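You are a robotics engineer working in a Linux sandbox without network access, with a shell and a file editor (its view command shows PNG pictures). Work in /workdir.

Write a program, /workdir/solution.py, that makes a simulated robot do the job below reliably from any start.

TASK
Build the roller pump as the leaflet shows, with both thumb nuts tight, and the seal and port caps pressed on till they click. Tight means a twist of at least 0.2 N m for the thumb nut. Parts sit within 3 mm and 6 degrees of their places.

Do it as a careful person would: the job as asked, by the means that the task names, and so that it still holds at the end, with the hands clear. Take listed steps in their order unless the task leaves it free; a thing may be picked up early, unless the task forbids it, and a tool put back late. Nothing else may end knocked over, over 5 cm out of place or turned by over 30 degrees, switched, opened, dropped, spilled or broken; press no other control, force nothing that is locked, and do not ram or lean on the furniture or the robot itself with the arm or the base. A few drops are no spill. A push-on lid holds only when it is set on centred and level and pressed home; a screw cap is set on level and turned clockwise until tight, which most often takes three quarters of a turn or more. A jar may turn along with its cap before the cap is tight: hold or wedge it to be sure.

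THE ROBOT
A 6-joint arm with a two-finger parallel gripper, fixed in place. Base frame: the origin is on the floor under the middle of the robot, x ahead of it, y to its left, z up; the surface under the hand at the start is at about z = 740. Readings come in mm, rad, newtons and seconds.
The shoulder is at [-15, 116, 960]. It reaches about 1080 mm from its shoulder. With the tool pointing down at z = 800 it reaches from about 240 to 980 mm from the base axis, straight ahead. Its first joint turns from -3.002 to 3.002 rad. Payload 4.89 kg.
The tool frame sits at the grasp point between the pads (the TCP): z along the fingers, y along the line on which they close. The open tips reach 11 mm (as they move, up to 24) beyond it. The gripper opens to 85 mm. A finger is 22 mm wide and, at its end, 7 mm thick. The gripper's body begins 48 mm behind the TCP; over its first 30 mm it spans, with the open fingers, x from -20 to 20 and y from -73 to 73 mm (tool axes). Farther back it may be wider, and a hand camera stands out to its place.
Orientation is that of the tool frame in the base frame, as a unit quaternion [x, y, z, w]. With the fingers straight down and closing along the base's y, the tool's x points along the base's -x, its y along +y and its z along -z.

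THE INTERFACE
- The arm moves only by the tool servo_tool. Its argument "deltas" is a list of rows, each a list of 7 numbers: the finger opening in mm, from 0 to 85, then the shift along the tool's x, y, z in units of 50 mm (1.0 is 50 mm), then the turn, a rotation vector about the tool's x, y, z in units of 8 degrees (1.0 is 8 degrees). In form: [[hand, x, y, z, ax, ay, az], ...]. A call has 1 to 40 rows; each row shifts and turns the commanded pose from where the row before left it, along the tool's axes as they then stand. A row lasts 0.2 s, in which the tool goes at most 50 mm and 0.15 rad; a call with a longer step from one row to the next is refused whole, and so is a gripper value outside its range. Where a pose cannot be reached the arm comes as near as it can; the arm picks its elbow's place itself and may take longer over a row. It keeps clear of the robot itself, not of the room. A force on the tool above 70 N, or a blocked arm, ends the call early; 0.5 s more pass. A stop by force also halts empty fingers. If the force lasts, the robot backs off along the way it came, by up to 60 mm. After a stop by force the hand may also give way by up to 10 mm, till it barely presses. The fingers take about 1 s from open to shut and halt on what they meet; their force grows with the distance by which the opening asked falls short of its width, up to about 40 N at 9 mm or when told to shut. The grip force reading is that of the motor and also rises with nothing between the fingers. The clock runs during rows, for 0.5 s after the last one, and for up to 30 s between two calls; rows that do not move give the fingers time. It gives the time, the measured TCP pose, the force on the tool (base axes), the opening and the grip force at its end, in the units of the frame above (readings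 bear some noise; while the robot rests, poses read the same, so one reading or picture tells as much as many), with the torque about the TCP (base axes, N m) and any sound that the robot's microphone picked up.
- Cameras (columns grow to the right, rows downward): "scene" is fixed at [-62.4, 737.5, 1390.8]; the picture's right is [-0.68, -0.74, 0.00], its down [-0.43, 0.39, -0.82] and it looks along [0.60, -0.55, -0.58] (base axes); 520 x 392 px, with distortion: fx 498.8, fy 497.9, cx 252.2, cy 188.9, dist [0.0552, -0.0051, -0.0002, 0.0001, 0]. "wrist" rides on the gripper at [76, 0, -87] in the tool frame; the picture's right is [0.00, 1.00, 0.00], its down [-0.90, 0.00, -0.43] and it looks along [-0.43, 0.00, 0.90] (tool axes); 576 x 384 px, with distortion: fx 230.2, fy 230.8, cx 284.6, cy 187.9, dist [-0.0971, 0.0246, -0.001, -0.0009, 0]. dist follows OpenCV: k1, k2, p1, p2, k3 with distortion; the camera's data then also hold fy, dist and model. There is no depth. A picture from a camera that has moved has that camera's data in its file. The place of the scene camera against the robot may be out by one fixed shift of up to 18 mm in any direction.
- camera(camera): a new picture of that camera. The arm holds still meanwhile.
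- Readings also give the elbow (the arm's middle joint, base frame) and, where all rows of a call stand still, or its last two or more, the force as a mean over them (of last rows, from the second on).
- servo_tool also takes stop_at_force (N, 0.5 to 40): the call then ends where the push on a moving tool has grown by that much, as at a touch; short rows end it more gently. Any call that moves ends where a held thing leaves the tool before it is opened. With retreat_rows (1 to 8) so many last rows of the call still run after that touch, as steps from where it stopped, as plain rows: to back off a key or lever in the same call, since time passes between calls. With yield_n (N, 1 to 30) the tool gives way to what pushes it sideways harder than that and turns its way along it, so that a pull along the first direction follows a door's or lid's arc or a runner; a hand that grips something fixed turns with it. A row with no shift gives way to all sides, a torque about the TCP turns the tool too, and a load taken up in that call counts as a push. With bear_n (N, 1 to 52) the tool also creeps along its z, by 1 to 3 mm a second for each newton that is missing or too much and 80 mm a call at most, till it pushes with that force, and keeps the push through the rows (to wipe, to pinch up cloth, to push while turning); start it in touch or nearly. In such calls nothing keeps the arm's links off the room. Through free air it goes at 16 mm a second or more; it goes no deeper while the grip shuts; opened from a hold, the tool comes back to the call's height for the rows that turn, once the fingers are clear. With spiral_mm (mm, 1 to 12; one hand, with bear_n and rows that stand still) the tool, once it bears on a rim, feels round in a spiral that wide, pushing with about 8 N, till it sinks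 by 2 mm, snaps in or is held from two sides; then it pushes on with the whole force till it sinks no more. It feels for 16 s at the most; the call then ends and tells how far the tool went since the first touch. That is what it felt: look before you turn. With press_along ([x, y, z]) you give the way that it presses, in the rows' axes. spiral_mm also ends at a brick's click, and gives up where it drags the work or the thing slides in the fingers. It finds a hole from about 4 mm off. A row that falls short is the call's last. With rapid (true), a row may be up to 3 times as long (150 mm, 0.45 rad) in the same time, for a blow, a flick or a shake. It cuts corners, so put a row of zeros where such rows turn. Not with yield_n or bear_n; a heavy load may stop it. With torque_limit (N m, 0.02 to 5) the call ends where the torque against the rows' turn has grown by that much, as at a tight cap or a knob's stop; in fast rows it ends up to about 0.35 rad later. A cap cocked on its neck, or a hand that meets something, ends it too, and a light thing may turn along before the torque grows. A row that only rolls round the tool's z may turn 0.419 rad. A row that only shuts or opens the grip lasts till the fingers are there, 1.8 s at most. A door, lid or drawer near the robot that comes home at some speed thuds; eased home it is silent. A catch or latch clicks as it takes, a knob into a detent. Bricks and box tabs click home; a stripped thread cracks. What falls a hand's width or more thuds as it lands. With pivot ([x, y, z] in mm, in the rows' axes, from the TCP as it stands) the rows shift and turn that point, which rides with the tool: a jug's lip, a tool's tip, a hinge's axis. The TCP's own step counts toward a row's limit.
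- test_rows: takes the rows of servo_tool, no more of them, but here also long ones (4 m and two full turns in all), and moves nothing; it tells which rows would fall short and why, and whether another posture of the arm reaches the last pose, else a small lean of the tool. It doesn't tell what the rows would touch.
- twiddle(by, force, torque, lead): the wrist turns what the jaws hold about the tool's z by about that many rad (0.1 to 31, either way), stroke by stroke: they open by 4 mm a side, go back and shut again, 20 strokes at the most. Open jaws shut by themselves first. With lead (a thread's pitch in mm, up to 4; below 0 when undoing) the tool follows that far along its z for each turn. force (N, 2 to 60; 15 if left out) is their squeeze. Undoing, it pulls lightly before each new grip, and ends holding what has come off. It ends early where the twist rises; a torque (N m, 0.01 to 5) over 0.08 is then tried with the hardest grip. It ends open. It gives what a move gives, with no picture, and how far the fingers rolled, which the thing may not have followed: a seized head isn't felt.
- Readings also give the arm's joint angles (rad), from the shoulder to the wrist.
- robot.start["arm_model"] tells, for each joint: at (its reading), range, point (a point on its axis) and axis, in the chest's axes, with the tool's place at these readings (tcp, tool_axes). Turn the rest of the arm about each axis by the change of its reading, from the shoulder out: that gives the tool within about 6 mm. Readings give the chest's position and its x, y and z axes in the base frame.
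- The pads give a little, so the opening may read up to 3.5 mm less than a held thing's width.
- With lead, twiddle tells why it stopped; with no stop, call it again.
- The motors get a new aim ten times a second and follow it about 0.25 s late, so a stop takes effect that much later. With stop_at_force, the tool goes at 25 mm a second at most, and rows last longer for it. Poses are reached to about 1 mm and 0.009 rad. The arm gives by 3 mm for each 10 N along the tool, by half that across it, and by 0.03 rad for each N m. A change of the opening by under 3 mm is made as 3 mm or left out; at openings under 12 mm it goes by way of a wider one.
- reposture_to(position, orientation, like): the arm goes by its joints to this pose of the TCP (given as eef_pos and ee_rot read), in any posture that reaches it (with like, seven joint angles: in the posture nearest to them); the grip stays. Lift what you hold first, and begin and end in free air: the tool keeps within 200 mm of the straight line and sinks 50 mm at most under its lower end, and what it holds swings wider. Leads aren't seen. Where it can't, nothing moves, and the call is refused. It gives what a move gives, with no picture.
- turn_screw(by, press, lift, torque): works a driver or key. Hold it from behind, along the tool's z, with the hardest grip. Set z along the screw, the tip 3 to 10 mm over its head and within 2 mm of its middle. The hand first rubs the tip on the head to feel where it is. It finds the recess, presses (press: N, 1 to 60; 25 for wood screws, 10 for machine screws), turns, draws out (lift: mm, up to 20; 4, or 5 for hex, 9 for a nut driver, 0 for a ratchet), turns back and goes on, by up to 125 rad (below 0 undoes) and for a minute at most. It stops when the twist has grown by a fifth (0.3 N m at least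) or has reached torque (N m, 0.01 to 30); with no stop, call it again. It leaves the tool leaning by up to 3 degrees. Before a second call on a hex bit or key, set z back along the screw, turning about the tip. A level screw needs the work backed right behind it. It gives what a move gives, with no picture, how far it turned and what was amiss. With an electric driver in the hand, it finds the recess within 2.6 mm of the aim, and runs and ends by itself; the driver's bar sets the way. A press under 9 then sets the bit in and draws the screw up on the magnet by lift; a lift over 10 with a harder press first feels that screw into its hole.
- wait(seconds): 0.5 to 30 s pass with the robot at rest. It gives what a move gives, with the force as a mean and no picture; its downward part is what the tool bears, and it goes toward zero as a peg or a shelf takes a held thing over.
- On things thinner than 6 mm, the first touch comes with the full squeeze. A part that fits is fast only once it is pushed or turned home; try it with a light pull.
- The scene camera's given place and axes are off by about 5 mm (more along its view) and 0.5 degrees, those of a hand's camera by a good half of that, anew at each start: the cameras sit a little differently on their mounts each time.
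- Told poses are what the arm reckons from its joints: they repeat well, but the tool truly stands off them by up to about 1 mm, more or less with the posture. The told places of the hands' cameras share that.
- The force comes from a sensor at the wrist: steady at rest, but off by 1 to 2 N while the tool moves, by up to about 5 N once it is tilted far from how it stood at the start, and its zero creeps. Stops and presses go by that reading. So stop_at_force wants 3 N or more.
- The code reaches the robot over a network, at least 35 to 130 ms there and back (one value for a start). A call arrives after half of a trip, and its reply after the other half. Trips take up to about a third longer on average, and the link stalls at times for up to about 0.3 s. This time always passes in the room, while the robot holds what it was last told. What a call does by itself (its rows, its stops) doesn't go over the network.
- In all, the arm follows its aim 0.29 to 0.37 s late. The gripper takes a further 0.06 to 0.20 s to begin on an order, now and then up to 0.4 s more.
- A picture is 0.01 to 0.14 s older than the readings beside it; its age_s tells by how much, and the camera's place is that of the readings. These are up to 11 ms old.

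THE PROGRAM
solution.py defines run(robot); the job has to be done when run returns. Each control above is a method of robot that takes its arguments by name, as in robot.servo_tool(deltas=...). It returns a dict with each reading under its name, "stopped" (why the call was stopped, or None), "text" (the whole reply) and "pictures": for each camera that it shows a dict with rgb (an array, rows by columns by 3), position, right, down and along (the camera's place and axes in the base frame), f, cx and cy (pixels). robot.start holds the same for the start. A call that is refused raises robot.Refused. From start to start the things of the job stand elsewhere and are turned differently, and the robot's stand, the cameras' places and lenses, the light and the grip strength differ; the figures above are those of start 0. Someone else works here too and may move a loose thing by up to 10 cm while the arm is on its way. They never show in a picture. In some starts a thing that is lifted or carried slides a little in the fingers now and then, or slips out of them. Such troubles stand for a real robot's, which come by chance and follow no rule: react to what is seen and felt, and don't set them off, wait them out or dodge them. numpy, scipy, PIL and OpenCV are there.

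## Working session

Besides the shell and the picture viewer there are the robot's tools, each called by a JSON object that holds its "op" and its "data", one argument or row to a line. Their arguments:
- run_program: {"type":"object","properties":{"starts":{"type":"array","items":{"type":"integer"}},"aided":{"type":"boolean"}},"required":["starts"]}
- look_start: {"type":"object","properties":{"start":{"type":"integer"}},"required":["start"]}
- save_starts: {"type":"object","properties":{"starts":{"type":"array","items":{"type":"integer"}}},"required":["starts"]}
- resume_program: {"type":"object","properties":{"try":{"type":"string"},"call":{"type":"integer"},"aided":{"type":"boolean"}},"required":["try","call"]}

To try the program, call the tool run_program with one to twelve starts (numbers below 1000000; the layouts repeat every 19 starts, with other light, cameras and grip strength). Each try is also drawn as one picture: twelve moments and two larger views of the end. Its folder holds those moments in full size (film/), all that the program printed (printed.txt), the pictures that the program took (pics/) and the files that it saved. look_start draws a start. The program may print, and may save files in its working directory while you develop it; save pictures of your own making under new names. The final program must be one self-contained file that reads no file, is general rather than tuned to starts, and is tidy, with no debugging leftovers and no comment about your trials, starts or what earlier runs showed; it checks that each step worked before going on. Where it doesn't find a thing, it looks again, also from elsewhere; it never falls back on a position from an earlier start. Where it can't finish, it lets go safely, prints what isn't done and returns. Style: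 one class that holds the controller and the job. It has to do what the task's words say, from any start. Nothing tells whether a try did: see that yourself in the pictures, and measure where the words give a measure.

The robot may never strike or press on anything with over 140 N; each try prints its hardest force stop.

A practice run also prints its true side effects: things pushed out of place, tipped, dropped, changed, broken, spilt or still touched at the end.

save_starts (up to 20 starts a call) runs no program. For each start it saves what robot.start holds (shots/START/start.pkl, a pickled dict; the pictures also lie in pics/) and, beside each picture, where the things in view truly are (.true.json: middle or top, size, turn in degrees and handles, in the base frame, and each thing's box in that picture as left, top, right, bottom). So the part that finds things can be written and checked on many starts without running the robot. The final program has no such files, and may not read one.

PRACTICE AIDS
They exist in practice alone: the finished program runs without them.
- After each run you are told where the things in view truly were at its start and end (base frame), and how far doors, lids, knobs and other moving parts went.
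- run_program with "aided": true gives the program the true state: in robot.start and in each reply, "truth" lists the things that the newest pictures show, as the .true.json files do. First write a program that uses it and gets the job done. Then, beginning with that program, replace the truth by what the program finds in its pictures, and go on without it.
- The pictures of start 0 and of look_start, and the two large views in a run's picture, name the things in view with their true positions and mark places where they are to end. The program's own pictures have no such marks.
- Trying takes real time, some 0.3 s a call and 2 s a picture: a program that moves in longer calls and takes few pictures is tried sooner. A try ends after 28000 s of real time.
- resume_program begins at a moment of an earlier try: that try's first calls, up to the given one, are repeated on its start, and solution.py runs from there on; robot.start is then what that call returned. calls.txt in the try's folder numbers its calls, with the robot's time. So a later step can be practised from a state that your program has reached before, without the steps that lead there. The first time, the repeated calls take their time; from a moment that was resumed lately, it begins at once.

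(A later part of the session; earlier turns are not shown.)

```bash
cd /workdir && sed -n 1,350p src/c_robot.py
```

```text
# ---------------------------------------------------------------- the job

def step(shape, at, foot, entry, release, leeway, probe, force=15, clicks=False):
    """One part to put in, in the body's frame. foot: its height when home. entry: the height at which
    its foot first meets something. release: that at which it is let go, or up to leeway higher.
    probe: where its top is felt and pressed (x, y, height, opening). force: the hardest press."""
    return Record(kind=shape, at=at, foot=foot, entry=entry, release=release, leeway=leeway,
                  probe=probe, force=force, clicks=clicks)


LEAFLET_STEPS = (
    *(step(DOWEL, at, 24, BODY_TOP, 30, 6.5, (*at, 74, 0), 62) for at in DOWELS),
    step(BUSHING, (0, 0), 24, BODY_TOP, 33, 3.5, (0, 0, BODY_TOP, 0), 62),
    step(WEAR_PLATE, (0, 0), 38, STUD_TOP, 38, 3, (0, 18, 42, 0)),
    step(CAM_RING, (0, 0), 42, STUD_TOP, 42, 3, (24, 19, 66, 0)),
    step(ROTOR, (0, 0), 26, 66, 26, 4, (0, 0, 110, 0)),
    *(step(ROLLER, pocket, 42, 66, 54, 6, None) for pocket in (0, 1, 4, 2, 3)),
    step(COVER, (0, 0), 66, 110, 66, 3, (27, 18, 78, 0)),
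    *(step(WASHER, at, 78, STUD_TOP, 78, 4, (*at, 82, 12)) for at in STUDS),
    *(step(NUT, at, 82, STUD_TOP, 86, 7, (*at, 97, 0), 0) for at in STUDS),
    step(SEAL, (0, 0), 78.6, 110, 79, 4, (0, 0, 91.6, 16), 60, clicks=True),
    *(step(CAP, at, 45.2, PORT_TOP, 46, 5, (*at, 63.2, 0), 60, clicks=True) for at in PORTS))
THREAD_PITCH, NUT_TORQUE = 1.25, 0.35
ATTEMPTS = 8


class PumpBuilder:
    """Drives the arm and does the job. A step that goes amiss raises RuntimeError and is tried anew."""

    def __init__(self, robot):
        self.robot = robot
        self.shoulder = np.add(robot.start["chest position"], robot.start["arm_model"]["point"][0])
        self.reading, self.tool = robot.start, pose_of(robot.start)
        self.aim, self.hand = self.tool.copy(), min(85.0, robot.start["opening"])
        self.mount = np.eye(4)
        self.table, self.table_colour = 740.0, None
        self.body = self.held = None
        self.fixed, self.loose, self.last_seen = [], [], {}
        self.misses, self.surveys, self.clicked = [], 0, False

    # ------------------------------------------------------------ moving

    def read(self, reply):
        self.reading, self.tool = reply, pose_of(reply)
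        self.clicked |= bool(re.search("heard.*(snap|click)", reply["text"]))
        if self.held:
            self.held.thing.pose = self.tool @ self.held.offset
            if reply["opening"] < self.held.width - 4:
                thing, self.held = self.held.thing, None
                self.aim = self.tool.copy()
                self.last_seen[thing.kind.name] = middle_of(thing)[:2]
                raise RuntimeError(f"the {thing.kind.name} slipped out of the fingers")

    def follow(self, poses, **options):
        """Sends the tool through the poses, one a row; tells whether it got to the last."""
        for first in range(0, len(poses), 40):
            part = poses[first:first + 40]
            steps = [inverse(before) @ after for before, after in zip([self.aim, *part], part)]
            rows = [[self.hand, *(each[:3, 3] / 50), *(rotation_of(each) / np.radians(8))] for each in steps]
            self.aim = part[-1]
            self.read(self.robot.servo_tool(deltas=np.array(rows).tolist(), **options))
            if self.reading["stopped"]:
                return False
        return True

    def route(self, corners, stride):
        """Rows through the corners, eased at each."""
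        poses = []
        for start, goal in zip(corners, corners[1:]):
            samples = between(self.shoulder, start, goal, np.linspace(0, 1, 9))
            turn = 8 * max(length(rotation_of(inverse(a) @ b)) for a, b in zip(samples, samples[1:]))
            rows = max(length(goal[:3, 3] - start[:3, 3]) / stride, turn / 0.12)
            if rows > 0.002:
                count = int(np.ceil(rows)) + 2
                pace = np.minimum(3, np.minimum(np.arange(count) + 1, count - np.arange(count)))
                poses += between(self.shoulder, start, goal, np.cumsum(pace) / pace.sum())
        return poses + [corners[-1]]

    def move(self, *corners, stride=15):
        """Moves through free air."""
        for _ in range(3):
            arrived = self.follow(self.route([self.aim, *corners], stride))
            miss = inverse(self.aim) @ self.tool
            if arrived and length(miss[:3, 3]) < 2.5 and length(rotation_of(miss)) < 0.018:
                self.aim = between(self.shoulder, self.aim, self.tool, [0.3])[0]
                return
            self.aim, corners = self.tool.copy(), corners[-1:]
            if not arrived:
                break
        raise RuntimeError(f"the arm didn't get there: {self.reading['stopped']}")

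    def settle(self, goal, point):
        """Works the play out of the joints, till a point of the tool stands right over its goal."""
        for _ in range(4):
            twist = rotation_of(goal @ inverse(self.tool))
            twist *= 0.7 * (length(twist) > 0.008)
            miss = carry(goal, point) - carry(self.tool, point)
            if length(miss[:2]) < 0.4 and not twist.any():
                break
            pivot = shifted(*carry(self.aim, point))
            self.follow([shifted(*miss[:2]) @ pivot @ turned(*twist) @ inverse(pivot) @ self.aim] * 2)

    def feel_along(self, way, force, stride=3.0):
        """Goes this way till the tool meets something; tells whether it did."""
        start, count = self.aim, int(length(way) / stride) + 1
        if self.follow([shifted(*way * (i + 1) / count) @ start for i in range(count)], stop_at_force=force):
            return False
        self.aim = shifted(*way * ((self.tool[:3, 3] - start[:3, 3]) @ way) / (way @ way)) @ start
        return True

    def rise(self, height):
        self.move(shifted(z=height) @ self.aim, stride=10)

    def set_hand(self, opening):
        self.hand = opening
        self.follow([self.aim])

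    def tip_height(self):
        return self.tool[2, 3] - tip_reach(self.reading["opening"]) - self.table

    # ------------------------------------------------------------ keeping clear

    def gaps(self, poses, opening, things=None, load=None):
        """How far the hand and the arm stay from everything at these poses; None if out of reach."""
        things = self.fixed + self.loose if things is None else things
        postures = [posture(self.shoulder, pose) for pose in poses]
        if not all(each.reachable for each in postures):
            return None
        points = hand_kind(round(opening)).points
        points = points if load is None else np.vstack([points, load])
        hand, links = np.vstack([carry(pose, points) for pose in poses]), np.vstack([p.links for p in postures])
        return np.r_[np.minimum(distance(things, hand), hand[:, 2] - self.table),
                     np.minimum(distance(things, links, 99), links[:, 2] - self.table) - 58]

    def has_room(self, poses, opening, least, things=None, load=None):
        gaps = self.gaps(poses, opening, things, load)
        return gaps is not None and gaps.min() > least

    def best_pose(self, choices, opening, least, back_off=0, things=None):
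        """Of (pose, label) pairs the one with most room and little turning, or None if none has room."""
        best, roll = (np.inf, None), posture(self.shoulder, self.tool).roll
        for pose, label in choices:
            poses = [shifted(z=z) @ pose for z in (2, 17, 35)]
            poses += [pose @ shifted(z=-back_off * share) for share in (0.4, 1) if back_off]
            if self.has_room(poses[:1], opening, least, things) and self.has_room(poses, opening, least, things):
                gaps, stance = self.gaps(poses, opening, things), posture(self.shoulder, pose)
                cost = ((9 - gaps).clip(0) ** 2).sum() + 30 * abs(stance.roll - roll) + 40 * abs(stance.roll)
                cost += 3 * max(0, stance.span - 760)
                best = min(best, (cost, (pose, label)), key=lambda entry: entry[0])
        return best[1]

    def travel(self, goal, opening=None):
        """Goes up, across and down to the goal, as low as is safe. Empty fingers take the opening."""
        load = carry(self.held.offset, skin(self.held.thing.kind.solids, 6)) if self.held else None
        width = self.held.width if self.held else max(self.hand, self.hand if opening is None else opening)
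        lowest = carry(self.tool, np.vstack([[0, 0, 25], *([] if load is None else [load])]))[:, 2].min()
        floor = self.table + 100 + self.tool[2, 3] - lowest
        height = max(self.aim[2, 3], goal[2, 3], floor if apart(self.aim, goal) > 40 else 0)
        for extra, inward in sorted(product(range(0, 200, 15), (0, 60, 130)), key=sum):
            ends = [shifted(z=height + extra - pose[2, 3]) @ pose for pose in (self.aim, goal)]
            drawn = [shifted(*inward * (self.shoulder - end[:3, 3])[:2] / length((self.shoulder - end[:3, 3])[:2]))
                     @ end for end in ends]
            corners = [ends[0], *(drawn if inward else []), ends[1]]
            if self.has_room(self.route(corners, 45)[2:-3] or corners, width, 9, load=load):
                if opening is not None and opening != self.hand:
                    self.move(corners[0], stride=30)
                    self.hand = opening
                self.move(*corners, goal, stride=30 if self.held else 45)
                return
        raise RuntimeError("no free way there")

    # ------------------------------------------------------------ looking

    def photo(self):
        picture = self.robot.camera(camera="wrist")["pictures"]["wrist"]
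        return make_view(picture, self.tool, self.reading["opening"], self.mount)

    def look_at(self, spot, away=245, yaws=(0, 0.8, -0.8), leans=(0, 0.25, 0.5)):
        """A picture of the spot from the first pose that has room; a list, empty if none has."""
        sight = carry(turned(y=-0.26), UP)
        for lean, yaw in product(leans, yaws):
            pose = turned(z=yaw) @ turned(y=-lean) @ DOWN
            pose = shifted(*(spot - carry(pose, CAMERA_AT + away * sight))) @ pose
            if self.has_room([pose], 0, 15) and posture(self.shoulder, pose).span < 795:
                self.travel(pose, 0)
                return [self.photo()]
        return []

    def find_large(self, views, shape, centre, half):
        """The best fitting fixture of a kind in the pictures, or None."""
        things = [Record(kind=shape, pose=pose, rest=shape.rests[0])
                  for pose in scan(views, shape, shape.rests[0], centre, half, self.table)[:6]]
        for thing in things:
            thing.share = fit(views, thing, [], [5, 5, 0, 0, 0, 0.05], reaches=(6, 4, 2.5, 2))
            thing.share *= has_colour(views, thing, [], self.table_colour)
        best = max(things, key=lambda thing: thing.share, default=None)
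        return best if best and best.share > 0.3 else None

    def get_bearings(self):
        """Finds the pump body and the fixtures from high up, and calibrates the camera on the body."""
        views, centre, half = [], self.shoulder[:2] + [680, 100], np.array([400, 720])
        for radii, angles in (((480, 720), (0.75, 0.15, -0.45)), ((380, 620), (-0.75, -0.15, 0.45, 1.0))):
            for row, radius in enumerate(radii):
                for angle in angles[::-1 if row else 1]:
                    place = self.shoulder[:2] + radius * np.array([np.cos(angle), np.sin(angle)])
                    self.hand = 0
                    self.move(shifted(*place, self.table + 310) @ DOWN, stride=45)
                    views.append(self.photo())
            self.table_colour = np.median(np.vstack([view.image[150:210, 150:420] for view in views]), (0, 1))
            self.body = self.find_large(views, BODY, centre, half)
            if self.body:
                break
        else:
            raise RuntimeError("the pump body is nowhere to be seen")
        behind = self.body.pose[:2, 3] + [210, 0], np.array([150, 450])
        self.fixed = [thing for thing in (self.body, self.find_large(views, LEAFLET, *behind)) if thing]
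        self.calibrate(views)
        self.fixed += filter(None, (self.find_large(views, shape, centre, half) for shape in (TRAY, STAND)))

    def calibrate(self, far_views):
        """Fits the body and the camera's mount to pictures from all round, and feels the body's height."""
        views = []
        for along, yaw, away, lean in ((0, 0, 240, 0.35), (90, -0.8, 260, 0), (0, -1.6, 200, 0), (-60, -2.3, 200, 0),
                                       (-110, 0, 200, 0), (110, 0, 200, 0), (-90, 0.8, 260, 0), (60, 2.3, 200, 0),
                                       (0, 1.6, 200, 0)):
            views += self.look_at(carry(self.body.pose, [along, 0, BODY_TOP]), away, (yaw,), (lean, 0.3))
        slack, mount_slack = [5, 5, 2, 0, 0, 0.05], [4, 4, 3, 0.01, 0.01, 0.01]
        if fit(views, self.body, [], slack, None, (8, 6, 4, 2.5, 1.5), mount_slack) < LIKELY:
            raise RuntimeError("the pump body doesn't show clearly")
        self.table = self.body.pose[2, 3]
        self.table += self.feel_top(0, 20, BODY_TOP, 0) - BODY_TOP
        self.rise(30)
        self.body.pose[2, 3], slack[2] = self.table, 0
        for view in far_views:
            view.pose = view.told @ inverse(views[0].told) @ views[0].pose
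        fit(views + far_views, self.body, [], slack, None, (2.5, 2.5, 1.5), mount_slack)
        self.mount = inverse(views[0].told) @ views[0].pose
        around = carry(self.body.pose, [(x, y, 0) for x in range(-300, 300, 10) for y in range(-200, 100, 10)])
        self.table_colour = np.median(colours(views, around, self.fixed), 0)

    def look_closer(self, thing):
        """Judges a doubtful thing anew, by close pictures from two sides."""
        views = [view for yaws in ((0.7, 0), (-0.7, 0)) for view in self.look_at(middle_of(thing), 190, yaws)]
        if views:
            thing.share = judge(views, thing, self.fixed + self.loose, self.table_colour)

    def survey(self, spots):
        """Looks at these spots of the table, each time from another side, and takes stock of the parts there."""
        leaflet = [thing for thing in self.fixed if thing.kind is LEAFLET]
        spots = [spot for spot in spots if distance(leaflet, np.array([[*spot, self.table]]))[0] > -30]
        yaws, self.surveys = np.roll([0, 0.6, -0.6], self.surveys), self.surveys + 1
        views = [view for spot in spots for view in self.look_at(np.r_[spot, self.table], yaws=yaws)]
        if not views:
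            return
        region = np.min(spots, 0) - 110, np.max(spots, 0) + 130
        for thing in self.loose:
            if (middle_of(thing)[:2].clip(*region) == middle_of(thing)[:2]).all():
                self.forget(thing)
        for shape in PARTS:
            known = self.fixed + self.loose
            wanted = shape.count - sum(thing.kind is shape for thing in known)
            found = detect(views, shape, wanted, known, region, self.table, self.table_colour) if wanted else []
            found = [thing for thing in found if sum(length(middle_of(thing) - miss) < 3 for miss in self.misses) < 2]
            for thing in found[:wanted + 3]:
                if thing.share < SURE and sum(other.share > SURE for other in found) < wanted:
                    self.look_closer(thing)
            found = sorted(found[:wanted + 3], key=lambda thing: -thing.share)[:wanted]
            self.loose += [thing for thing in found if thing.share > LIKELY]

    def survey_round(self, centre, ahead, aside):
        self.survey([centre + [x, y] for row, x in enumerate(ahead) for y in aside[::-1 if row % 2 else 1]])

    def survey_table(self, wide=False):
        if wide:
            self.survey_round(self.body.pose[:2, 3], (-230, -100, 50, 200, 330), range(620, -800, -170))
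        else:
            self.survey_round(self.body.pose[:2, 3], (-185, -25, 135), range(450, -601, -175))

    def forget(self, thing):
        self.last_seen[thing.kind.name] = middle_of(thing)[:2]
        self.loose = [other for other in self.loose if other is not thing]

    def find(self, shape):
        """A loose part of the kind. It is looked for where it was last seen, then ever more widely."""
        searches = [self.survey_table, lambda: self.survey_table(wide=True)]
        if shape.name in self.last_seen:
            near = self.last_seen[shape.name]
            searches.insert(0, lambda: self.survey_round(near, (-75, 75), (-130, 0, 130)))
        for search in [None, *searches]:
            if search:
                search()
            found = [thing for thing in self.loose if thing.kind is shape]
            if found:
                return max(found, key=lambda thing: thing.share)
        raise LookupError(f"the {shape.name} is nowhere to be seen")

    # ------------------------------------------------------------ taking and putting down

    def headings(self, thing, count):
        """So many yaws all round, squared up with the thing or, if it is round, with its nearest neighbour."""
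        if thing.kind.fold != 1:
            above = middle_of(thing)[None] + 5 * UP
            thing = min((other for other in self.fixed + self.loose if other.kind.tops),
                        key=lambda other: distance([other], above, 99)[0])
        return yaw_of(thing.pose) + np.linspace(0, TURN, count, False)

    def lying_grips(self, thing):
        """Grips with the hand leaning toward the thing's top, from which it can be stood up; then upright ones."""
        shape, (width, heights) = thing.kind, thing.kind.grip
        along = heights[0] + 4 if shape is ROTOR else max(16, shape.height / 2)
        depth = min(shape.solids[0, 3] - 1.5, 11)
        ends = [thing.pose]
        if shape.rests is ROLLS and shape is not ROTOR:
            ends.append(thing.pose @ shifted(z=shape.height) @ turned(x=np.pi))
        for lean, turns in ((0.87, [0]), (0.78, [0]), (0.7, [np.pi]), (0, [0, np.pi])):
            choices = []
            spots = [along] if lean else (54, 3) if shape is ROTOR else [shape.height / 2]
            for pose, turn, spot in product(ends, turns, spots):
                at = carry(pose, [0, 0, spot])
                heading = np.arctan2(-pose[1, 2], -pose[0, 2])
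                choices.append((tips_at(at - depth * UP, heading, lean, 11 * bool(lean), width) @ turned(z=turn), pose))
            yield choices

    def standing_grips(self, thing):
        """Grips from straight above, then off the middle of the pads, then with the hand leaning."""
        shape, (width, heights) = thing.kind, thing.kind.grip
        offsets = ((5, -5), (7.5, -7.5)) if shape is ROLLER else ((0,), (4, -4))
        ways = [(0, height, each) for each in offsets for height in heights]
        ways += [(side * lean, max(heights[0], 6), (side * offset,))
                 for lean, offset in ((0.3, 5), (0.15, -7.5), (0.5, 5), (0.7, 5)) for side in (1, -1)]
        foot, yaws = thing.pose[:3, 3], self.headings(thing, 2 if shape.fold == 1 else 24)
        if thing.rest == "inverted":
            ways, foot = [(lean, 9.5, (0,)) for lean in (0.78, -0.78)], foot - shape.height * UP
        for lean, height, each in ways:
            yield [(tips_at(foot + height * UP, yaw, lean, offset, width), thing.pose)
                   for yaw in yaws for offset in each]

    def plan_grip(self, thing):
        """The handiest grip with room round it: the tool's pose and the opening; or None."""
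        width = thing.kind.grip[0]
        for least in (2.2, 1.2):
            for choices in self.lying_grips(thing) if thing.rest == "lying" else self.standing_grips(thing):
                for opening in (width + 16, width + 10, width + 7):
                    lower = shifted(z=tip_reach(width) - tip_reach(opening))
                    best = self.best_pose([(tool @ lower, pose) for tool, pose in choices], opening, least, 45)
                    if best:
                        thing.pose = best[1]
                        return best[0] @ inverse(lower), opening
```

```bash
cd /workdir && sed -n 350,700p src/c_robot.py
```

```text
                        return best[0] @ inverse(lower), opening
        return None

    def shove(self, thing):
        """Moves a thing that can't be gripped where it is with the shut finger tips, nearer the arm if it is
        far out. A plate is hooked by its middle hole, anything else is pushed from behind."""
        others = [other for other in self.fixed + self.loose if other is not thing]
        points, middle = carry(thing.pose, skin(thing.kind.solids, 6)), middle_of(thing)
        reach, hooked = (middle - self.shoulder)[:2], bool(thing.kind.tops)
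        self.forget(thing)
        yaws = sorted(self.headings(thing, 24), key=lambda yaw: reach @ turned(z=yaw)[:2, 0])
        for far, yaw, lean in product((150, 110, 70), yaws, (0.55, 0.7) if hooked else (0, 0.35, 0.7)):
            way = turned(z=yaw)[:3, 0]
            behind = np.r_[middle[:2], points[:, 2].min() + 2.5] + way * (((points - middle) @ way).min() - 28)
            start = tips_at(carry(thing.pose, thing.kind.face * UP) if hooked else behind, yaw + np.pi, lean, 11, 0)
            shifts = np.linspace(0, far, 10)[:, None] * way
            if (450 < length(reach + far * way[:2]) < max(850, length(reach) - 0.7 * far) and
                    self.has_room([shifted(*shift) @ start for shift in shifts], 0, 2, others) and
                    distance(others, np.vstack([points + shift + UP for shift in shifts])).min() > -0.5):
                self.travel(shifted(z=30) @ start, 0)
                if self.feel_along(-UP * (45 if hooked else 30), 6) == hooked:
                    self.feel_along(far * way, 25, 5)
                self.move(shifted(z=40) @ self.aim)
                self.last_seen[thing.kind.name] += far * way[:2]
                return
        raise RuntimeError(f"no room to take the {thing.kind.name}")

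    def confirm(self, thing, view):
        """Fits the thing to a close picture; it is forgotten if it isn't there."""
        others = [other for other in self.fixed + self.loose if other is not thing]
        before = thing.pose
        thing.share = judge([view], thing, others, self.table_colour, slack=3)
        if thing.share < FAINT:
            thing.pose = before
            self.misses.append(middle_of(thing))
            self.forget(thing)
            raise RuntimeError(f"the {thing.kind.name} isn't where it was")

    def pick(self, thing, tool, opening):
        """Looks at the thing from close by, takes it, checks its width and lifts it."""
        grip = inverse(thing.pose) @ tool
        self.travel(tool @ shifted(z=-45), opening)
        self.confirm(thing, self.photo())
        tool = thing.pose @ grip
        self.move(tool @ shifted(z=-30))
        self.settle(tool @ shifted(z=-30), [0, 0, 24])
        self.feel_along(tool[:3, 2] * (tool[:3, 2] @ (tool[:3, 3] - self.tool[:3, 3])), 7, 5)
        if length(tool[:3, 3] - self.tool[:3, 3]) < 3.5:
            self.set_hand(0)
        self.forget(thing)
        if self.hand or abs(self.reading["opening"] - thing.kind.grip[0]) > 2.5:
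            self.misses.append(middle_of(thing))
            self.set_hand(opening)
            self.move(tool @ shifted(z=-45))
            raise RuntimeError(f"the fingers missed the {thing.kind.name}")
        offset = inverse(self.tool) @ thing.pose
        axis = offset[:3, 1 if thing.kind.fold == 1 else 2]
        square = np.sign(axis[1]) * np.array([0, 1, 0]) if thing.kind.fold == 1 else axis * [1, 0, 1]
        pivot = shifted(*carry(offset, [0, 0, thing.kind.solids[0, 2]]))
        offset = shifted(y=-pivot[1, 3]) @ pivot @ turned(*np.cross(axis, square)) @ inverse(pivot) @ offset
        self.held = Record(thing=thing, offset=offset, width=self.reading["opening"])
        self.rise(20)

    def check_held(self, view):
        """Takes into account how the held thing has slid, if the picture shows that it has."""
        held = self.held.thing
        seen = Record(kind=held.kind, pose=held.pose)
        slack = [3, 0.5, 3, 0.02, 0.1, 0.02] if held.kind.fold == 1 else [2, 0.3, 2, 0, 0.05, 0]
        seen.share = fit([view], seen, self.fixed, slack, self.tool @ shifted(z=18), (6, 4, 2.5, 1.5, 1.5))
        before, now = (carry(thing.pose, held.kind.edges[:, :3]) for thing in (held, seen))
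        shown = visible(view, before, [held], held)
        seen.slid = np.percentile(length(project(view, now[shown]) - project(view, before[shown])), 80)
        if seen.share > LIKELY and seen.slid > 2.5:
            self.held.offset = inverse(self.tool) @ seen.pose
        return seen

    def let_go(self, spare=7):
        thing, width, self.held = self.held.thing, self.held.width, None
        self.set_hand(min(85, width + spare))
        return thing

    def free_spots(self, shape):
        """Spots on the table, well within reach and clear of everything, the nearest first."""
        spots = self.body.pose[:3, 3] + [(x, y, 0) for x in range(-180, 100, 30) for y in range(-420, 420, 30)]
        room = distance(self.fixed + self.loose, spots, 99) > shape.solids[0, 3] + 35
        spots = spots[room & (np.abs(length((spots - self.shoulder)[:, :2]) - 650) < 150)]
        return spots[np.argsort(length(spots - self.tool[:3, 3]))]

    def set_down(self):
        """Puts the held thing on the table: upright if the grip allows, else lying crosswise."""
        shape, hold = self.held.thing.kind, inverse(self.held.offset)
        axis = hold[:3, 2] if shape.rests != ("upright",) else -UP
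        roll = turned(z=-np.arctan2(axis[1], axis[0]))
        for rest, spot in product(shape.rests[:2], self.free_spots(shape)[:12]):
            yaws = np.linspace(0, TURN, 18, False) if rest == "upright" else (1.2, -1.2, 1.9, -1.9)
            poses = [shifted(*spot) @ turned(z=yaw) @ rest_pose(shape, rest) @ roll for yaw in yaws]
            if (poses[0] @ hold)[2, 2] < -0.55:
                best = self.best_pose([(pose @ hold, pose) for pose in poses], self.held.width + 9, 2.5, 45)
                if best:
                    break
        else:
            raise RuntimeError(f"no room to put the {shape.name} down")
        self.travel(shifted(z=15) @ best[0])
        self.feel_along(-25 * UP, 4, 1.5)
        thing = self.let_go(9)
        thing.pose, thing.rest = shifted(*(thing.pose - best[1])[:2, 3]) @ best[1], rest
        self.loose.append(thing)
        self.move(self.aim @ shifted(z=-45))

    def fetch(self, shape):
        """Takes a part of the kind in an upright grip. If need be, it is first freed, shoved or stood up."""
        for _ in range(6):
            thing = self.find(shape)
            riders = [other for other in self.loose if middle_of(other)[2] > thing.pose[2, 3] + shape.height
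                      and shape.tops and distance([thing], middle_of(other)[None])[0] < other.kind.height]
            thing = riders[0] if riders else thing
            grip = self.plan_grip(thing)
            if grip is None:
                self.shove(thing)
                continue
            self.pick(thing, *grip)
            if thing.kind is shape and self.held.offset[2, 2] < -0.995:
                return
            self.set_down()
        raise RuntimeError(f"no good grip on the {shape.name}")

    # ------------------------------------------------------------ putting in

    def push(self, lowest, most):
        """Presses down in small steps, keeping the side load off, till the tips are this low, the force
        is this high or something clicks. Gives how low the tips got and leaves the tool unloaded."""
        start, hold, zero = self.aim, self.tool[:2, 3], np.array(self.reading["force"]) * [1, 1, 0]
        pan = posture(self.shoulder, start).pan
        side, depth, load = np.zeros(2), 0.0, 0.0
        while load < most and self.tip_height() > lowest and not self.clicked and depth < 60:
            depth += np.clip(0.35 * (most - load), 1, 3)
            goal = shifted(*(side - 0.05 * load * np.array([np.cos(pan), np.sin(pan)])), -depth) @ start
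            wiggle = [shifted(*xy) @ goal for xy in ((1, 0), (0, 1), (-1, 0), (0, -1))] if load > 0.55 * most else []
            if not self.follow(wiggle + [goal] * 2):
                self.aim = self.tool.copy()
                return self.tip_height()
            force = self.reading["force"] - zero
            side += 0.5 * (hold - self.tool[:2, 3]) + 0.06 * force[:2]
            load = force[2]
        reached = self.tip_height()
        self.follow(self.route([self.aim, shifted(z=self.tool[2, 3] + 0.5 - start[2, 3]) @ start], 8))
        return reached

    def bear(self, **options):
        """Lets the tool bear down by itself, then takes the load off."""
        self.follow([self.aim] * 6, **options)
        self.aim = shifted(z=-0.4 * max(0, self.reading["force"][2])) @ self.tool
        self.follow([self.tool] * 2)

    def feel_top(self, x, y, height, opening):
        """Feels with the finger tips how high the pump is at this place of the body."""
        at = carry(self.body.pose, [x, y, height + 3])
        choices = [(tips_at(at, yaw, 0, 0, opening), None) for yaw in self.headings(self.body, 24)]
        best = self.best_pose(choices, opening, 0.5, things=self.fixed)
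        if best is None:
            raise RuntimeError("no room to feel the pump")
        self.travel(shifted(z=14) @ best[0], opening)
        self.settle(shifted(z=14) @ best[0], [0, 0, 24])
        self.feel_along(-25 * UP, 4, 2)
        return self.tip_height()

    def rotor(self):
        return next(thing for thing in self.fixed if thing.kind is ROTOR)

    def place_of(self, job):
        """The pose that the part has when it is home."""
        if job.kind is not ROLLER:
            return self.body.pose @ shifted(*job.at, job.foot)
        angle = yaw_of(inverse(self.body.pose) @ self.rotor().pose) + job.at * TURN / 5
        return self.body.pose @ turned(z=angle) @ shifted(14.7 + 0.3 * np.cos(angle), 0, job.foot)

    def insert(self, job):
        """Carries the held part over its place and lowers it in, feeling for the way if it must."""
        def tool_at(height, place):
            return shifted(z=height - job.foot) @ place @ inverse(self.held.offset)

        def to_go():
            return self.held.thing.pose[2, 3] - self.table - job.release

        places = [self.place_of(job) @ turned(z=yaw) for yaw in np.linspace(0, TURN, job.kind.fold or 36, False)]
        best = self.best_pose([(tool_at(job.release, place), place) for place in places],
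                              self.held.width + 7, 0.3, things=self.fixed)
        if best is None:
            raise RuntimeError(f"no room to put the {job.kind.name} in with this grip")
        self.travel(tool_at(job.entry + 14, best[1]))
        view = self.photo()
        self.check_held(view)
        seen = Record(kind=BODY, pose=self.body.pose)
        fit([view], seen, self.fixed[1:] + [self.held.thing], [0.5, 0.5, 0, 0, 0, 0], reaches=(2.5, 1.5))
        place = seen.pose @ inverse(self.body.pose) @ best[1]
        self.move(tool_at(job.entry + 4, place))
        self.settle(tool_at(job.entry + 4, place), self.held.offset[:3, 3])
        self.clicked = False
        stuck = 0
        while to_go() > job.leeway:
            before = to_go()
            if stuck == 0:
                self.feel_along(-UP * (before + (0 if job.kind in (ROLLER, BUSHING) else 3)), 6)
            elif stuck == 1:
                self.bear(bear_n=10)
            elif stuck < 4:
                self.bear(bear_n=20 if job.kind in (DOWEL, BUSHING) else 11, spiral_mm=4)
            else:
                raise RuntimeError(f"the {job.kind.name} won't go in")
            stuck = 0 if stuck and to_go() < before - 1.5 else stuck + 1

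    def tighten(self):
        """Runs the held nut down its stud; tells whether it got tight."""
        self.held = None
        for _ in range(5):
            self.read(self.robot.twiddle(by=31, lead=THREAD_PITCH, torque=NUT_TORQUE))
            self.aim, self.hand = self.tool.copy(), self.reading["opening"]
            if "torque asked" in (self.reading["stopped"] or ""):
                return True
        return False

    def look_into_ring(self, side):
        """A picture of the rotor from the side of this pose, to which the rotor's turn is fitted."""
        rotor, offset = self.rotor(), side[:3, 3] - self.body.pose[:3, 3]
        yaw = np.arctan2(-offset[1], -offset[0])
        views = self.look_at(carry(rotor.pose, 40 * UP), 185, wrapped(yaw + np.array([0, 0.6, -0.6, 1.2, -1.2])))
        fit(views, rotor, [thing for thing in self.fixed if thing is not rotor], [0.3, 0.3, 0, 0, 0, 0.1])
        return views

    def true_rotor(self):
        """Turns the rotor by its shaft till its pockets stand as the leaflet shows them."""
        for _ in range(3):
            self.look_into_ring(self.tool @ shifted(x=CAMERA_AT[0]))
            askew = yaw_of(inverse(self.body.pose) @ self.rotor().pose)
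            if abs(askew) < 0.06:
                return
            shaft = carry(self.body.pose, [0, 0, 100])
            tool, _ = self.best_pose([(tips_at(shaft, yaw, 0, 0, 12), None) for yaw in self.headings(self.body, 12)], 26, 0)
            self.travel(shifted(z=20) @ tool, 26)
            self.move(tool)
            self.settle(tool, [0, 0, 24])
            self.set_hand(0)
            self.move(self.aim @ turned(z=askew))
            self.set_hand(26)
            self.rise(20)
            for thing in self.fixed:
                if thing.kind in (ROTOR, ROLLER):
                    thing.pose = self.body.pose @ turned(z=-askew) @ inverse(self.body.pose) @ thing.pose

    def press_home(self, job, proud):
        """Feels how far the part stands too high, and presses it down if it does or has yet to click."""
        x, y, height, opening = job.probe
        proud = self.feel_top(x, y, height + proud, opening) - height
        for _ in range(3):
            if job.force and proud > -2 and not self.clicked and (proud > 1 or job.clicks):
                proud = self.push(height - 2 if job.clicks else height + 0.3, job.force) - height
        self.rise(15)
        return proud

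    def seat(self, job):
        """Lets go of the part, drives it home and checks that it is. If not, it counts as loose again."""
        home, fast = self.place_of(job), True
        if job.kind is DOWEL:
            self.push(self.tip_height() - 7, 18)
        thing, proud = self.held.thing, max(0, self.held.thing.pose[2, 3] - home[2, 3])
        if job.kind is NUT:
            fast, proud = self.tighten(), 0
        else:
            self.let_go()
        self.rise(12)
        thing.pose = shifted(z=proud) @ home
        self.fixed.append(thing)
        try:
            if job.kind is ROLLER:
                thing.pose = home
                views = self.look_into_ring(home)
                thing.pose = self.place_of(job)
                proud = 0 if judge(views, thing, self.fixed[:-1], self.table_colour, 1) > 0.3 else -np.inf
            else:
                proud = self.press_home(job, proud)
                thing.pose = shifted(z=max(0, proud)) @ home
        finally:
            self.fixed.pop()
            self.last_seen[job.kind.name] = home[:2, 3]
        if abs(proud) < 2 and fast and (self.clicked or not job.clicks):
            self.fixed.append(thing)
            return
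        if proud > -2:
            thing.share = 1.0
            self.loose.append(thing)
        raise RuntimeError(f"the {job.kind.name} isn't home")

    # ------------------------------------------------------------ the whole job

    def recover(self):
        """After a mishap: gets the hand up and empty."""
        self.aim = self.tool.copy()
        self.rise(max(5, self.table + 150 - self.tool[2, 3]))
        if self.held:
            self.set_down()

    def persist(self, action, *arguments):
        """Tries the action till it works."""
        for failures in range(ATTEMPTS):
            try:
                if failures:
                    self.recover()
                return action(*arguments)
            except (RuntimeError, self.robot.Refused) as trouble:
                print(f"{trouble}; trying again")
        raise LookupError("too many attempts failed")

    def put_in(self, job):
        self.fetch(job.kind)
        self.insert(job)
        self.seat(job)

    def do(self, job):
        if job.kind is COVER or job.kind is ROLLER and job.at == 0:
            self.persist(self.true_rotor)
        self.persist(self.put_in, job)

    def withdraw(self):
        """Leaves the hand empty and well above the work."""
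        for _ in range(3):
            try:
                self.recover()
                return self.rise(80)
            except (RuntimeError, self.robot.Refused) as trouble:
                print(trouble)

    def build(self):
        to_do = list(LEAFLET_STEPS)
        try:
            self.persist(self.get_bearings)
            self.persist(self.survey_table)
            while to_do:
                self.do(to_do[0])
                to_do.pop(0)
            print("The pump is built.")
        except LookupError as trouble:
            print(f"Stopped: {trouble}. Not put in: {', '.join(job.kind.name for job in to_do)}.")
        self.withdraw()


def run(robot):
    PumpBuilder(robot).build()
```

```bash
cd /workdir && cat src/d_dev.py build.py lg.sh dev.py; ls runs | tail -20
```

```text
# ======================= DEV HOOKS (not in the final program) =======================
import pickle as _pk, base64 as _b64, traceback as _tb, time as _time, sys as _sys
np.set_printoptions(precision=2, suppress=True, linewidth=220)
_KN = {k.name: k for k in (*PARTS, BODY, TRAY, STAND, LEAFLET)}
_KNOWN = ['time','eef_pos','ee_rot','force','moment','opening','gripper_force','joint angles','elbow',"joints allow a turn about the tool's z of",'chest position','chest axes','stopped','mean force']
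_LOG = open('dev.log', 'w')
def _log(*a):
    print(f"[{_R.n} {_R.t:.0f}s]", *a, file=_LOG, flush=True)
class _Robot:
    def __init__(s, r, n): s._r = r; s.n = n; s.t = 0; s.start = r.start; s.truth = None; s.Refused = r.Refused
    def __getattr__(s, k):
        f = getattr(s._r, k)
        def g(**kw):
            s.n += 1; r = f(**kw); s.t = r.get('time', s.t)
            if k == 'camera': s.truth = r.get('truth')
            else:
                x = [l for l in r['text'].split('\n') if l.split(':')[0] not in _KNOWN and 'changed by as much' not in l]
                if 'bear_n' in kw or k != 'servo_tool': x.append(r['eef_pos'])
                if r['stopped'] and 'stop_at_force' not in kw and not x: x = [r['stopped']]
                if x: _log('   reply', k, [q for q in kw if q != 'deltas'], x, 'w', r['opening'], 'F', r['force'])
            return r
        return g
def _wrap(name, after):
    f = getattr(PumpBuilder, name)
    def g(self, *a, **k):
        r = f(self, *a, **k); m = after(self, r, *a, **k)
        if m: _log(name, m)
        return r
    setattr(PumpBuilder, name, g)
def _p(t): return f"{t.kind.name}{'' if getattr(t,'rest','upright')=='upright' else ' '+t.rest} {middle_of(t).round(0)} {getattr(t,'share',0):.2f}"
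_VIEWS = []
def _ph(s, v):
    _VIEWS.append(_R.n)
    _pk.dump(dict(told=v.told, pose=v.pose, rgb=v.image.round().clip(0,255).astype(np.uint8), tool=s.tool, opening=s.reading['opening'], truth=_R.truth,
                  held=s.held and (s.held.thing.kind.name, s.held.offset), things=[(t.kind.name, t.pose) for t in s.fixed + s.loose]), open(f'v{_R.n:04d}.pkl', 'wb'))
_wrap('photo', _ph)
_wrap('calibrate', lambda s, r, v: f"body {s.body.pose[:3,3]} {np.degrees(yaw_of(s.body.pose)):.2f} mount {s.mount[:3,3]} {rotation_of(s.mount)*1000} colour {s.table_colour}")
_wrap('get_bearings', lambda s, r: ' | '.join(_p(t) for t in s.fixed))
_wrap('survey', lambda s, r, spots: f"{len(spots)} spots, {len(s.loose)} loose: " + ' | '.join(_p(t) for t in s.loose if t.share < 0.6 or t.rest != 'upright'))
_wrap('plan_grip', lambda s, r, t: _p(t) + (' NONE' if r is None else f" lean {np.degrees(np.arccos(min(1,-r[0][2,2]))):.0f} roll {posture(s.shoulder,r[0]).roll:.2f} span {posture(s.shoulder,r[0]).span:.0f} open +{r[1]-t.kind.grip[0]} tool in thing {(inverse(t.pose)@r[0])[:3,3].round(1)}"))
_wrap('pick', lambda s, r, t, *a: f"share {t.share:.2f} w {s.held.width} offset {s.held.offset[:3,3].round(1)}")
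def _ch(s, r, v):
    tr = [t for t in _R.truth or [] if r.kind.name.split()[-1] in t['name'] and length(np.array(t['centre']) - r.pose[:3,3]) < 60]
    tr = min(tr, key=lambda t: length(np.array(t['centre']) - carry(r.pose, [0,0,r.kind.height/2])), default=None)
    return (f"d {((r.pose-s.held.thing.pose)[:3,3]@s.tool[:3,:3]).round(1)} rot {np.degrees(rotation_of(inverse(s.tool)@r.pose@inverse(s.held.thing.pose)@s.tool)).round(1)} share {r.share:.2f} slid {r.slid:.1f}{' ADOPTED' if r.slid>2.5 and r.share>LIKELY else ''}"
            + (f" truth d {((tr['centre']-carry(s.held.thing.pose,[0,0,r.kind.height/2]))@s.tool[:3,:3]).round(1)} tilt {tr.get('tilt',0)}" if tr else ''))
_wrap('check_held', _ch)
_wrap('insert', lambda s, r, j: f"foot {s.held.thing.pose[2,3]-s.table:.1f} (release {j.release}) off {(s.held.thing.pose-s.place_of(j))[:2,3].round(1)} F {s.reading['force']}")
_wrap('feel_top', lambda s, r, *a: f"{r:.1f} for {a[2]:.1f}")
_wrap('push', lambda s, r, *a: f"click {s.clicked} at {r:.1f} for {a[0]:.1f} peak {_PEAK[0]:.0f} side {_PEAK[1]:.0f}")
_wrap('look_into_ring', lambda s, r, side: f"{len(r)} rotor {np.degrees(yaw_of(inverse(s.body.pose)@s.rotor().pose)):.1f}")
_wrap('seat', lambda s, r, j: f"judged {_LAST[0]:.2f}" if j.kind is ROLLER else None)
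_wrap('set_down', lambda s, r: _p(s.loose[-1]))
_wrap('look_closer', lambda s, r, t: _p(t))
_wrap('shove', lambda s, r, t: _p(t))
_PEAK, _LAST = [0, 0], [0]
_read, _judge, _do = PumpBuilder.read, judge, PumpBuilder.do
def _rd(s, r):
    if r['force'][2] > _PEAK[0]: _PEAK[:] = r['force'][2], length(r['force'][:2])
    return _read(s, r)
PumpBuilder.read = _rd
def judge(*a, **k):
    _LAST[0] = _judge(*a, **k); return _LAST[0]
_print = print
def print(*a, **k):
    if 'file' not in k: _log('PRINT', *a, f'(last judged {_LAST[0]:.2f})')
    _print(*a, **k)
def _pack(t): return {k: (v.name if k == 'kind' else v) for k, v in vars(t).items()}
def _dodo(s, job):
    i = [j is job for j in LEAFLET_STEPS].index(True); _PEAK[:] = 0, 0
    _log(f'==== step {i} {job.kind.name}')
    _pk.dump(dict(n=_R.n, i=i, aim=s.aim, hand=s.hand, mount=s.mount, table=s.table, table_colour=s.table_colour, shoulder=s.shoulder, last_seen=s.last_seen, reading={k: v for k, v in s.reading.items() if k not in ('pictures', 'truth')},
                  fixed=[_pack(t) for t in s.fixed], loose=[_pack(t) for t in s.loose]), open(f'state{i}.pkl', 'wb'))
    if i in _STOP: raise SystemExit
    return _do(s, job)
PumpBuilder.do = _dodo
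_run = run
def run(robot):
    global _R
    st = _pk.loads(_b64.b64decode(_STATE)) if _STATE else None
    _R = _Robot(robot, st['n'] if st else 0)
    try:
        if not st: return _run(_R)
        _R.start = dict(st['reading'], arm_model={'point': [[60, 0, 0]]})
        s = PumpBuilder(_R)
        for k in ('aim', 'hand', 'mount', 'table', 'table_colour', 'shoulder', 'last_seen'): setattr(s, k, st[k])
        s.fixed, s.loose = ([Record(**dict(t, kind=_KN[t['kind']])) for t in st[k]] for k in ('fixed', 'loose'))
        s.body = s.fixed[0]
        if '_special' in globals(): return _special(s)
        for job in LEAFLET_STEPS[st['i']:]: s.do(job)
        s.withdraw()
    except SystemExit: pass
    except BaseException:
        _log(_tb.format_exc()); _print(_tb.format_exc()[-900:])
    finally: _log('END')
import sys,base64,pickle
src=''.join(open(f'/workdir/src/{n}.py').read() for n in ('a_geometry','b_vision','c_robot'))
a=dict(x.split('=') if '=' in x else (x,1) for x in sys.argv[1:])
if a:
    st=''
    if 'state' in a:
        run,i=a['state'].split(':'); raw=open(f'/workdir/runs/{run}/state{i}.pkl','rb').read(); st=base64.b64encode(raw).decode(); print('resume',run,'call',pickle.loads(raw)['n'])
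    src+=open('/workdir/src/d_dev.py').read()+f"\n_STATE={st!r}\n_STOP=[{a.get('stop','')}]\n"
    if 'special' in a: src+=open(a['special']).read()
open('/workdir/solution.py','w').write(src); compile(src,'s','exec')
#!/bin/bash
# lg.sh RUN [from-step [to-step]]
awk -v a="${2:--1}" -v b="${3:-99}" 'BEGIN{s=-1} /==== step/{s=$5} /^(Traceback|  |$|During)/{next} {if(s>=a&&s<=b)print}' runs/$1/dev.log | grep -v "==== step" | sed 's/  */ /g' | cut -c1-260
import pickle,glob,time,sys
exec(open('/workdir/src/a_geometry.py').read()+open('/workdir/src/b_vision.py').read())
np.set_printoptions(precision=2,suppress=True,linewidth=200)
def toolpose(l):
    T=shifted(*l['eef_pos']); T[:3,:3]=Rotation.from_quat(l['ee_rot']).as_matrix(); return T
def load(s):
    L=pickle.load(open(sorted(glob.glob(f'/workdir/runs/00[789]_start{s}/log.pkl'))[0],'rb'))
    V={'high':[],'low':[],'cal':[]}
    for l in L: V[l['tag']].append(make_view(l['cam'],toolpose(l),l['opening'],np.eye(4)))
    return V
TRUTH=pickle.load(open('/workdir/truth.pkl','rb'))
def draw(v,thing,others=(),k=3,pad=12):
    P,_=outline(thing,v.pose[:3,3]); uv=project(v,P); ok=visible(v,P,[thing,*others],thing)
    lo=np.clip(uv.min(0)-pad,0,[570,378]).astype(int); hi=np.clip(uv.max(0)+pad,lo+4,[576,384]).astype(int)
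    im=cv2.resize(v.image[lo[1]:hi[1],lo[0]:hi[0]],None,fx=k,fy=k,interpolation=cv2.INTER_CUBIC).clip(0,255).astype(np.uint8)
    for p in ((uv-lo+.5)*k-.5)[ok]: cv2.circle(im,(int(p[0]*16),int(p[1]*16)),12,(255,0,255),-1,cv2.LINE_AA,4)
    return im
def sheet(ims,path='/workdir/v/a.png',W=1600):
    x=y=h=0; out=np.zeros((5000,W,3),np.uint8)
    for im in ims:
        im=im[:,:W]
        if x+im.shape[1]>W: x=0;y+=h+3;h=0
        out[y:y+im.shape[0],x:x+im.shape[1]]=im; x+=im.shape[1]+3; h=max(h,im.shape[0])
    cv2.imwrite(path,out[:y+h,:,::-1])
KN={k.name:k for k in (*PARTS,BODY,TRAY,STAND,LEAFLET)}
_C=pickle.load(open(sorted(glob.glob('/workdir/runs/007_start0/log.pkl'))[0],'rb'))[0]['cam']
def loadv(run,n):
    d=pickle.load(open(f'/workdir/runs/{run}/v{n:04d}.pkl','rb'))
    v=make_view(dict(_C,rgb=d['rgb']),d['tool'],d['opening'],np.eye(4)); v.image=d['rgb'].astype(np.float32); g=v.image.mean(2,keepdims=True); v.vivid=g+VIVID*(v.image-g); v.told=d['told']; v.pose=d['pose']
    v.things=[Record(kind=KN[k],pose=p,rest='upright') for k,p in d['things']]; v.truth=d['truth']; v.tool=d['tool']; v.opening=d['opening']
    v.held=d['held'] and Record(kind=KN[d['held'][0]],pose=d['tool']@d['held'][1],offset=d['held'][1]); return v
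def vlist(run): return sorted(int(f[-8:-4]) for f in glob.glob(f'/workdir/runs/{run}/v*.pkl'))
009_start15
009_start16
009_start17
009_start18
010_start0
011_start0
012_start0
013_start0
014_start0
015_start0
016_start0
017_start0
018_start0
019_start0
020_start0
020_start1
020_start13
021_start0
021_start1
021_start13
```

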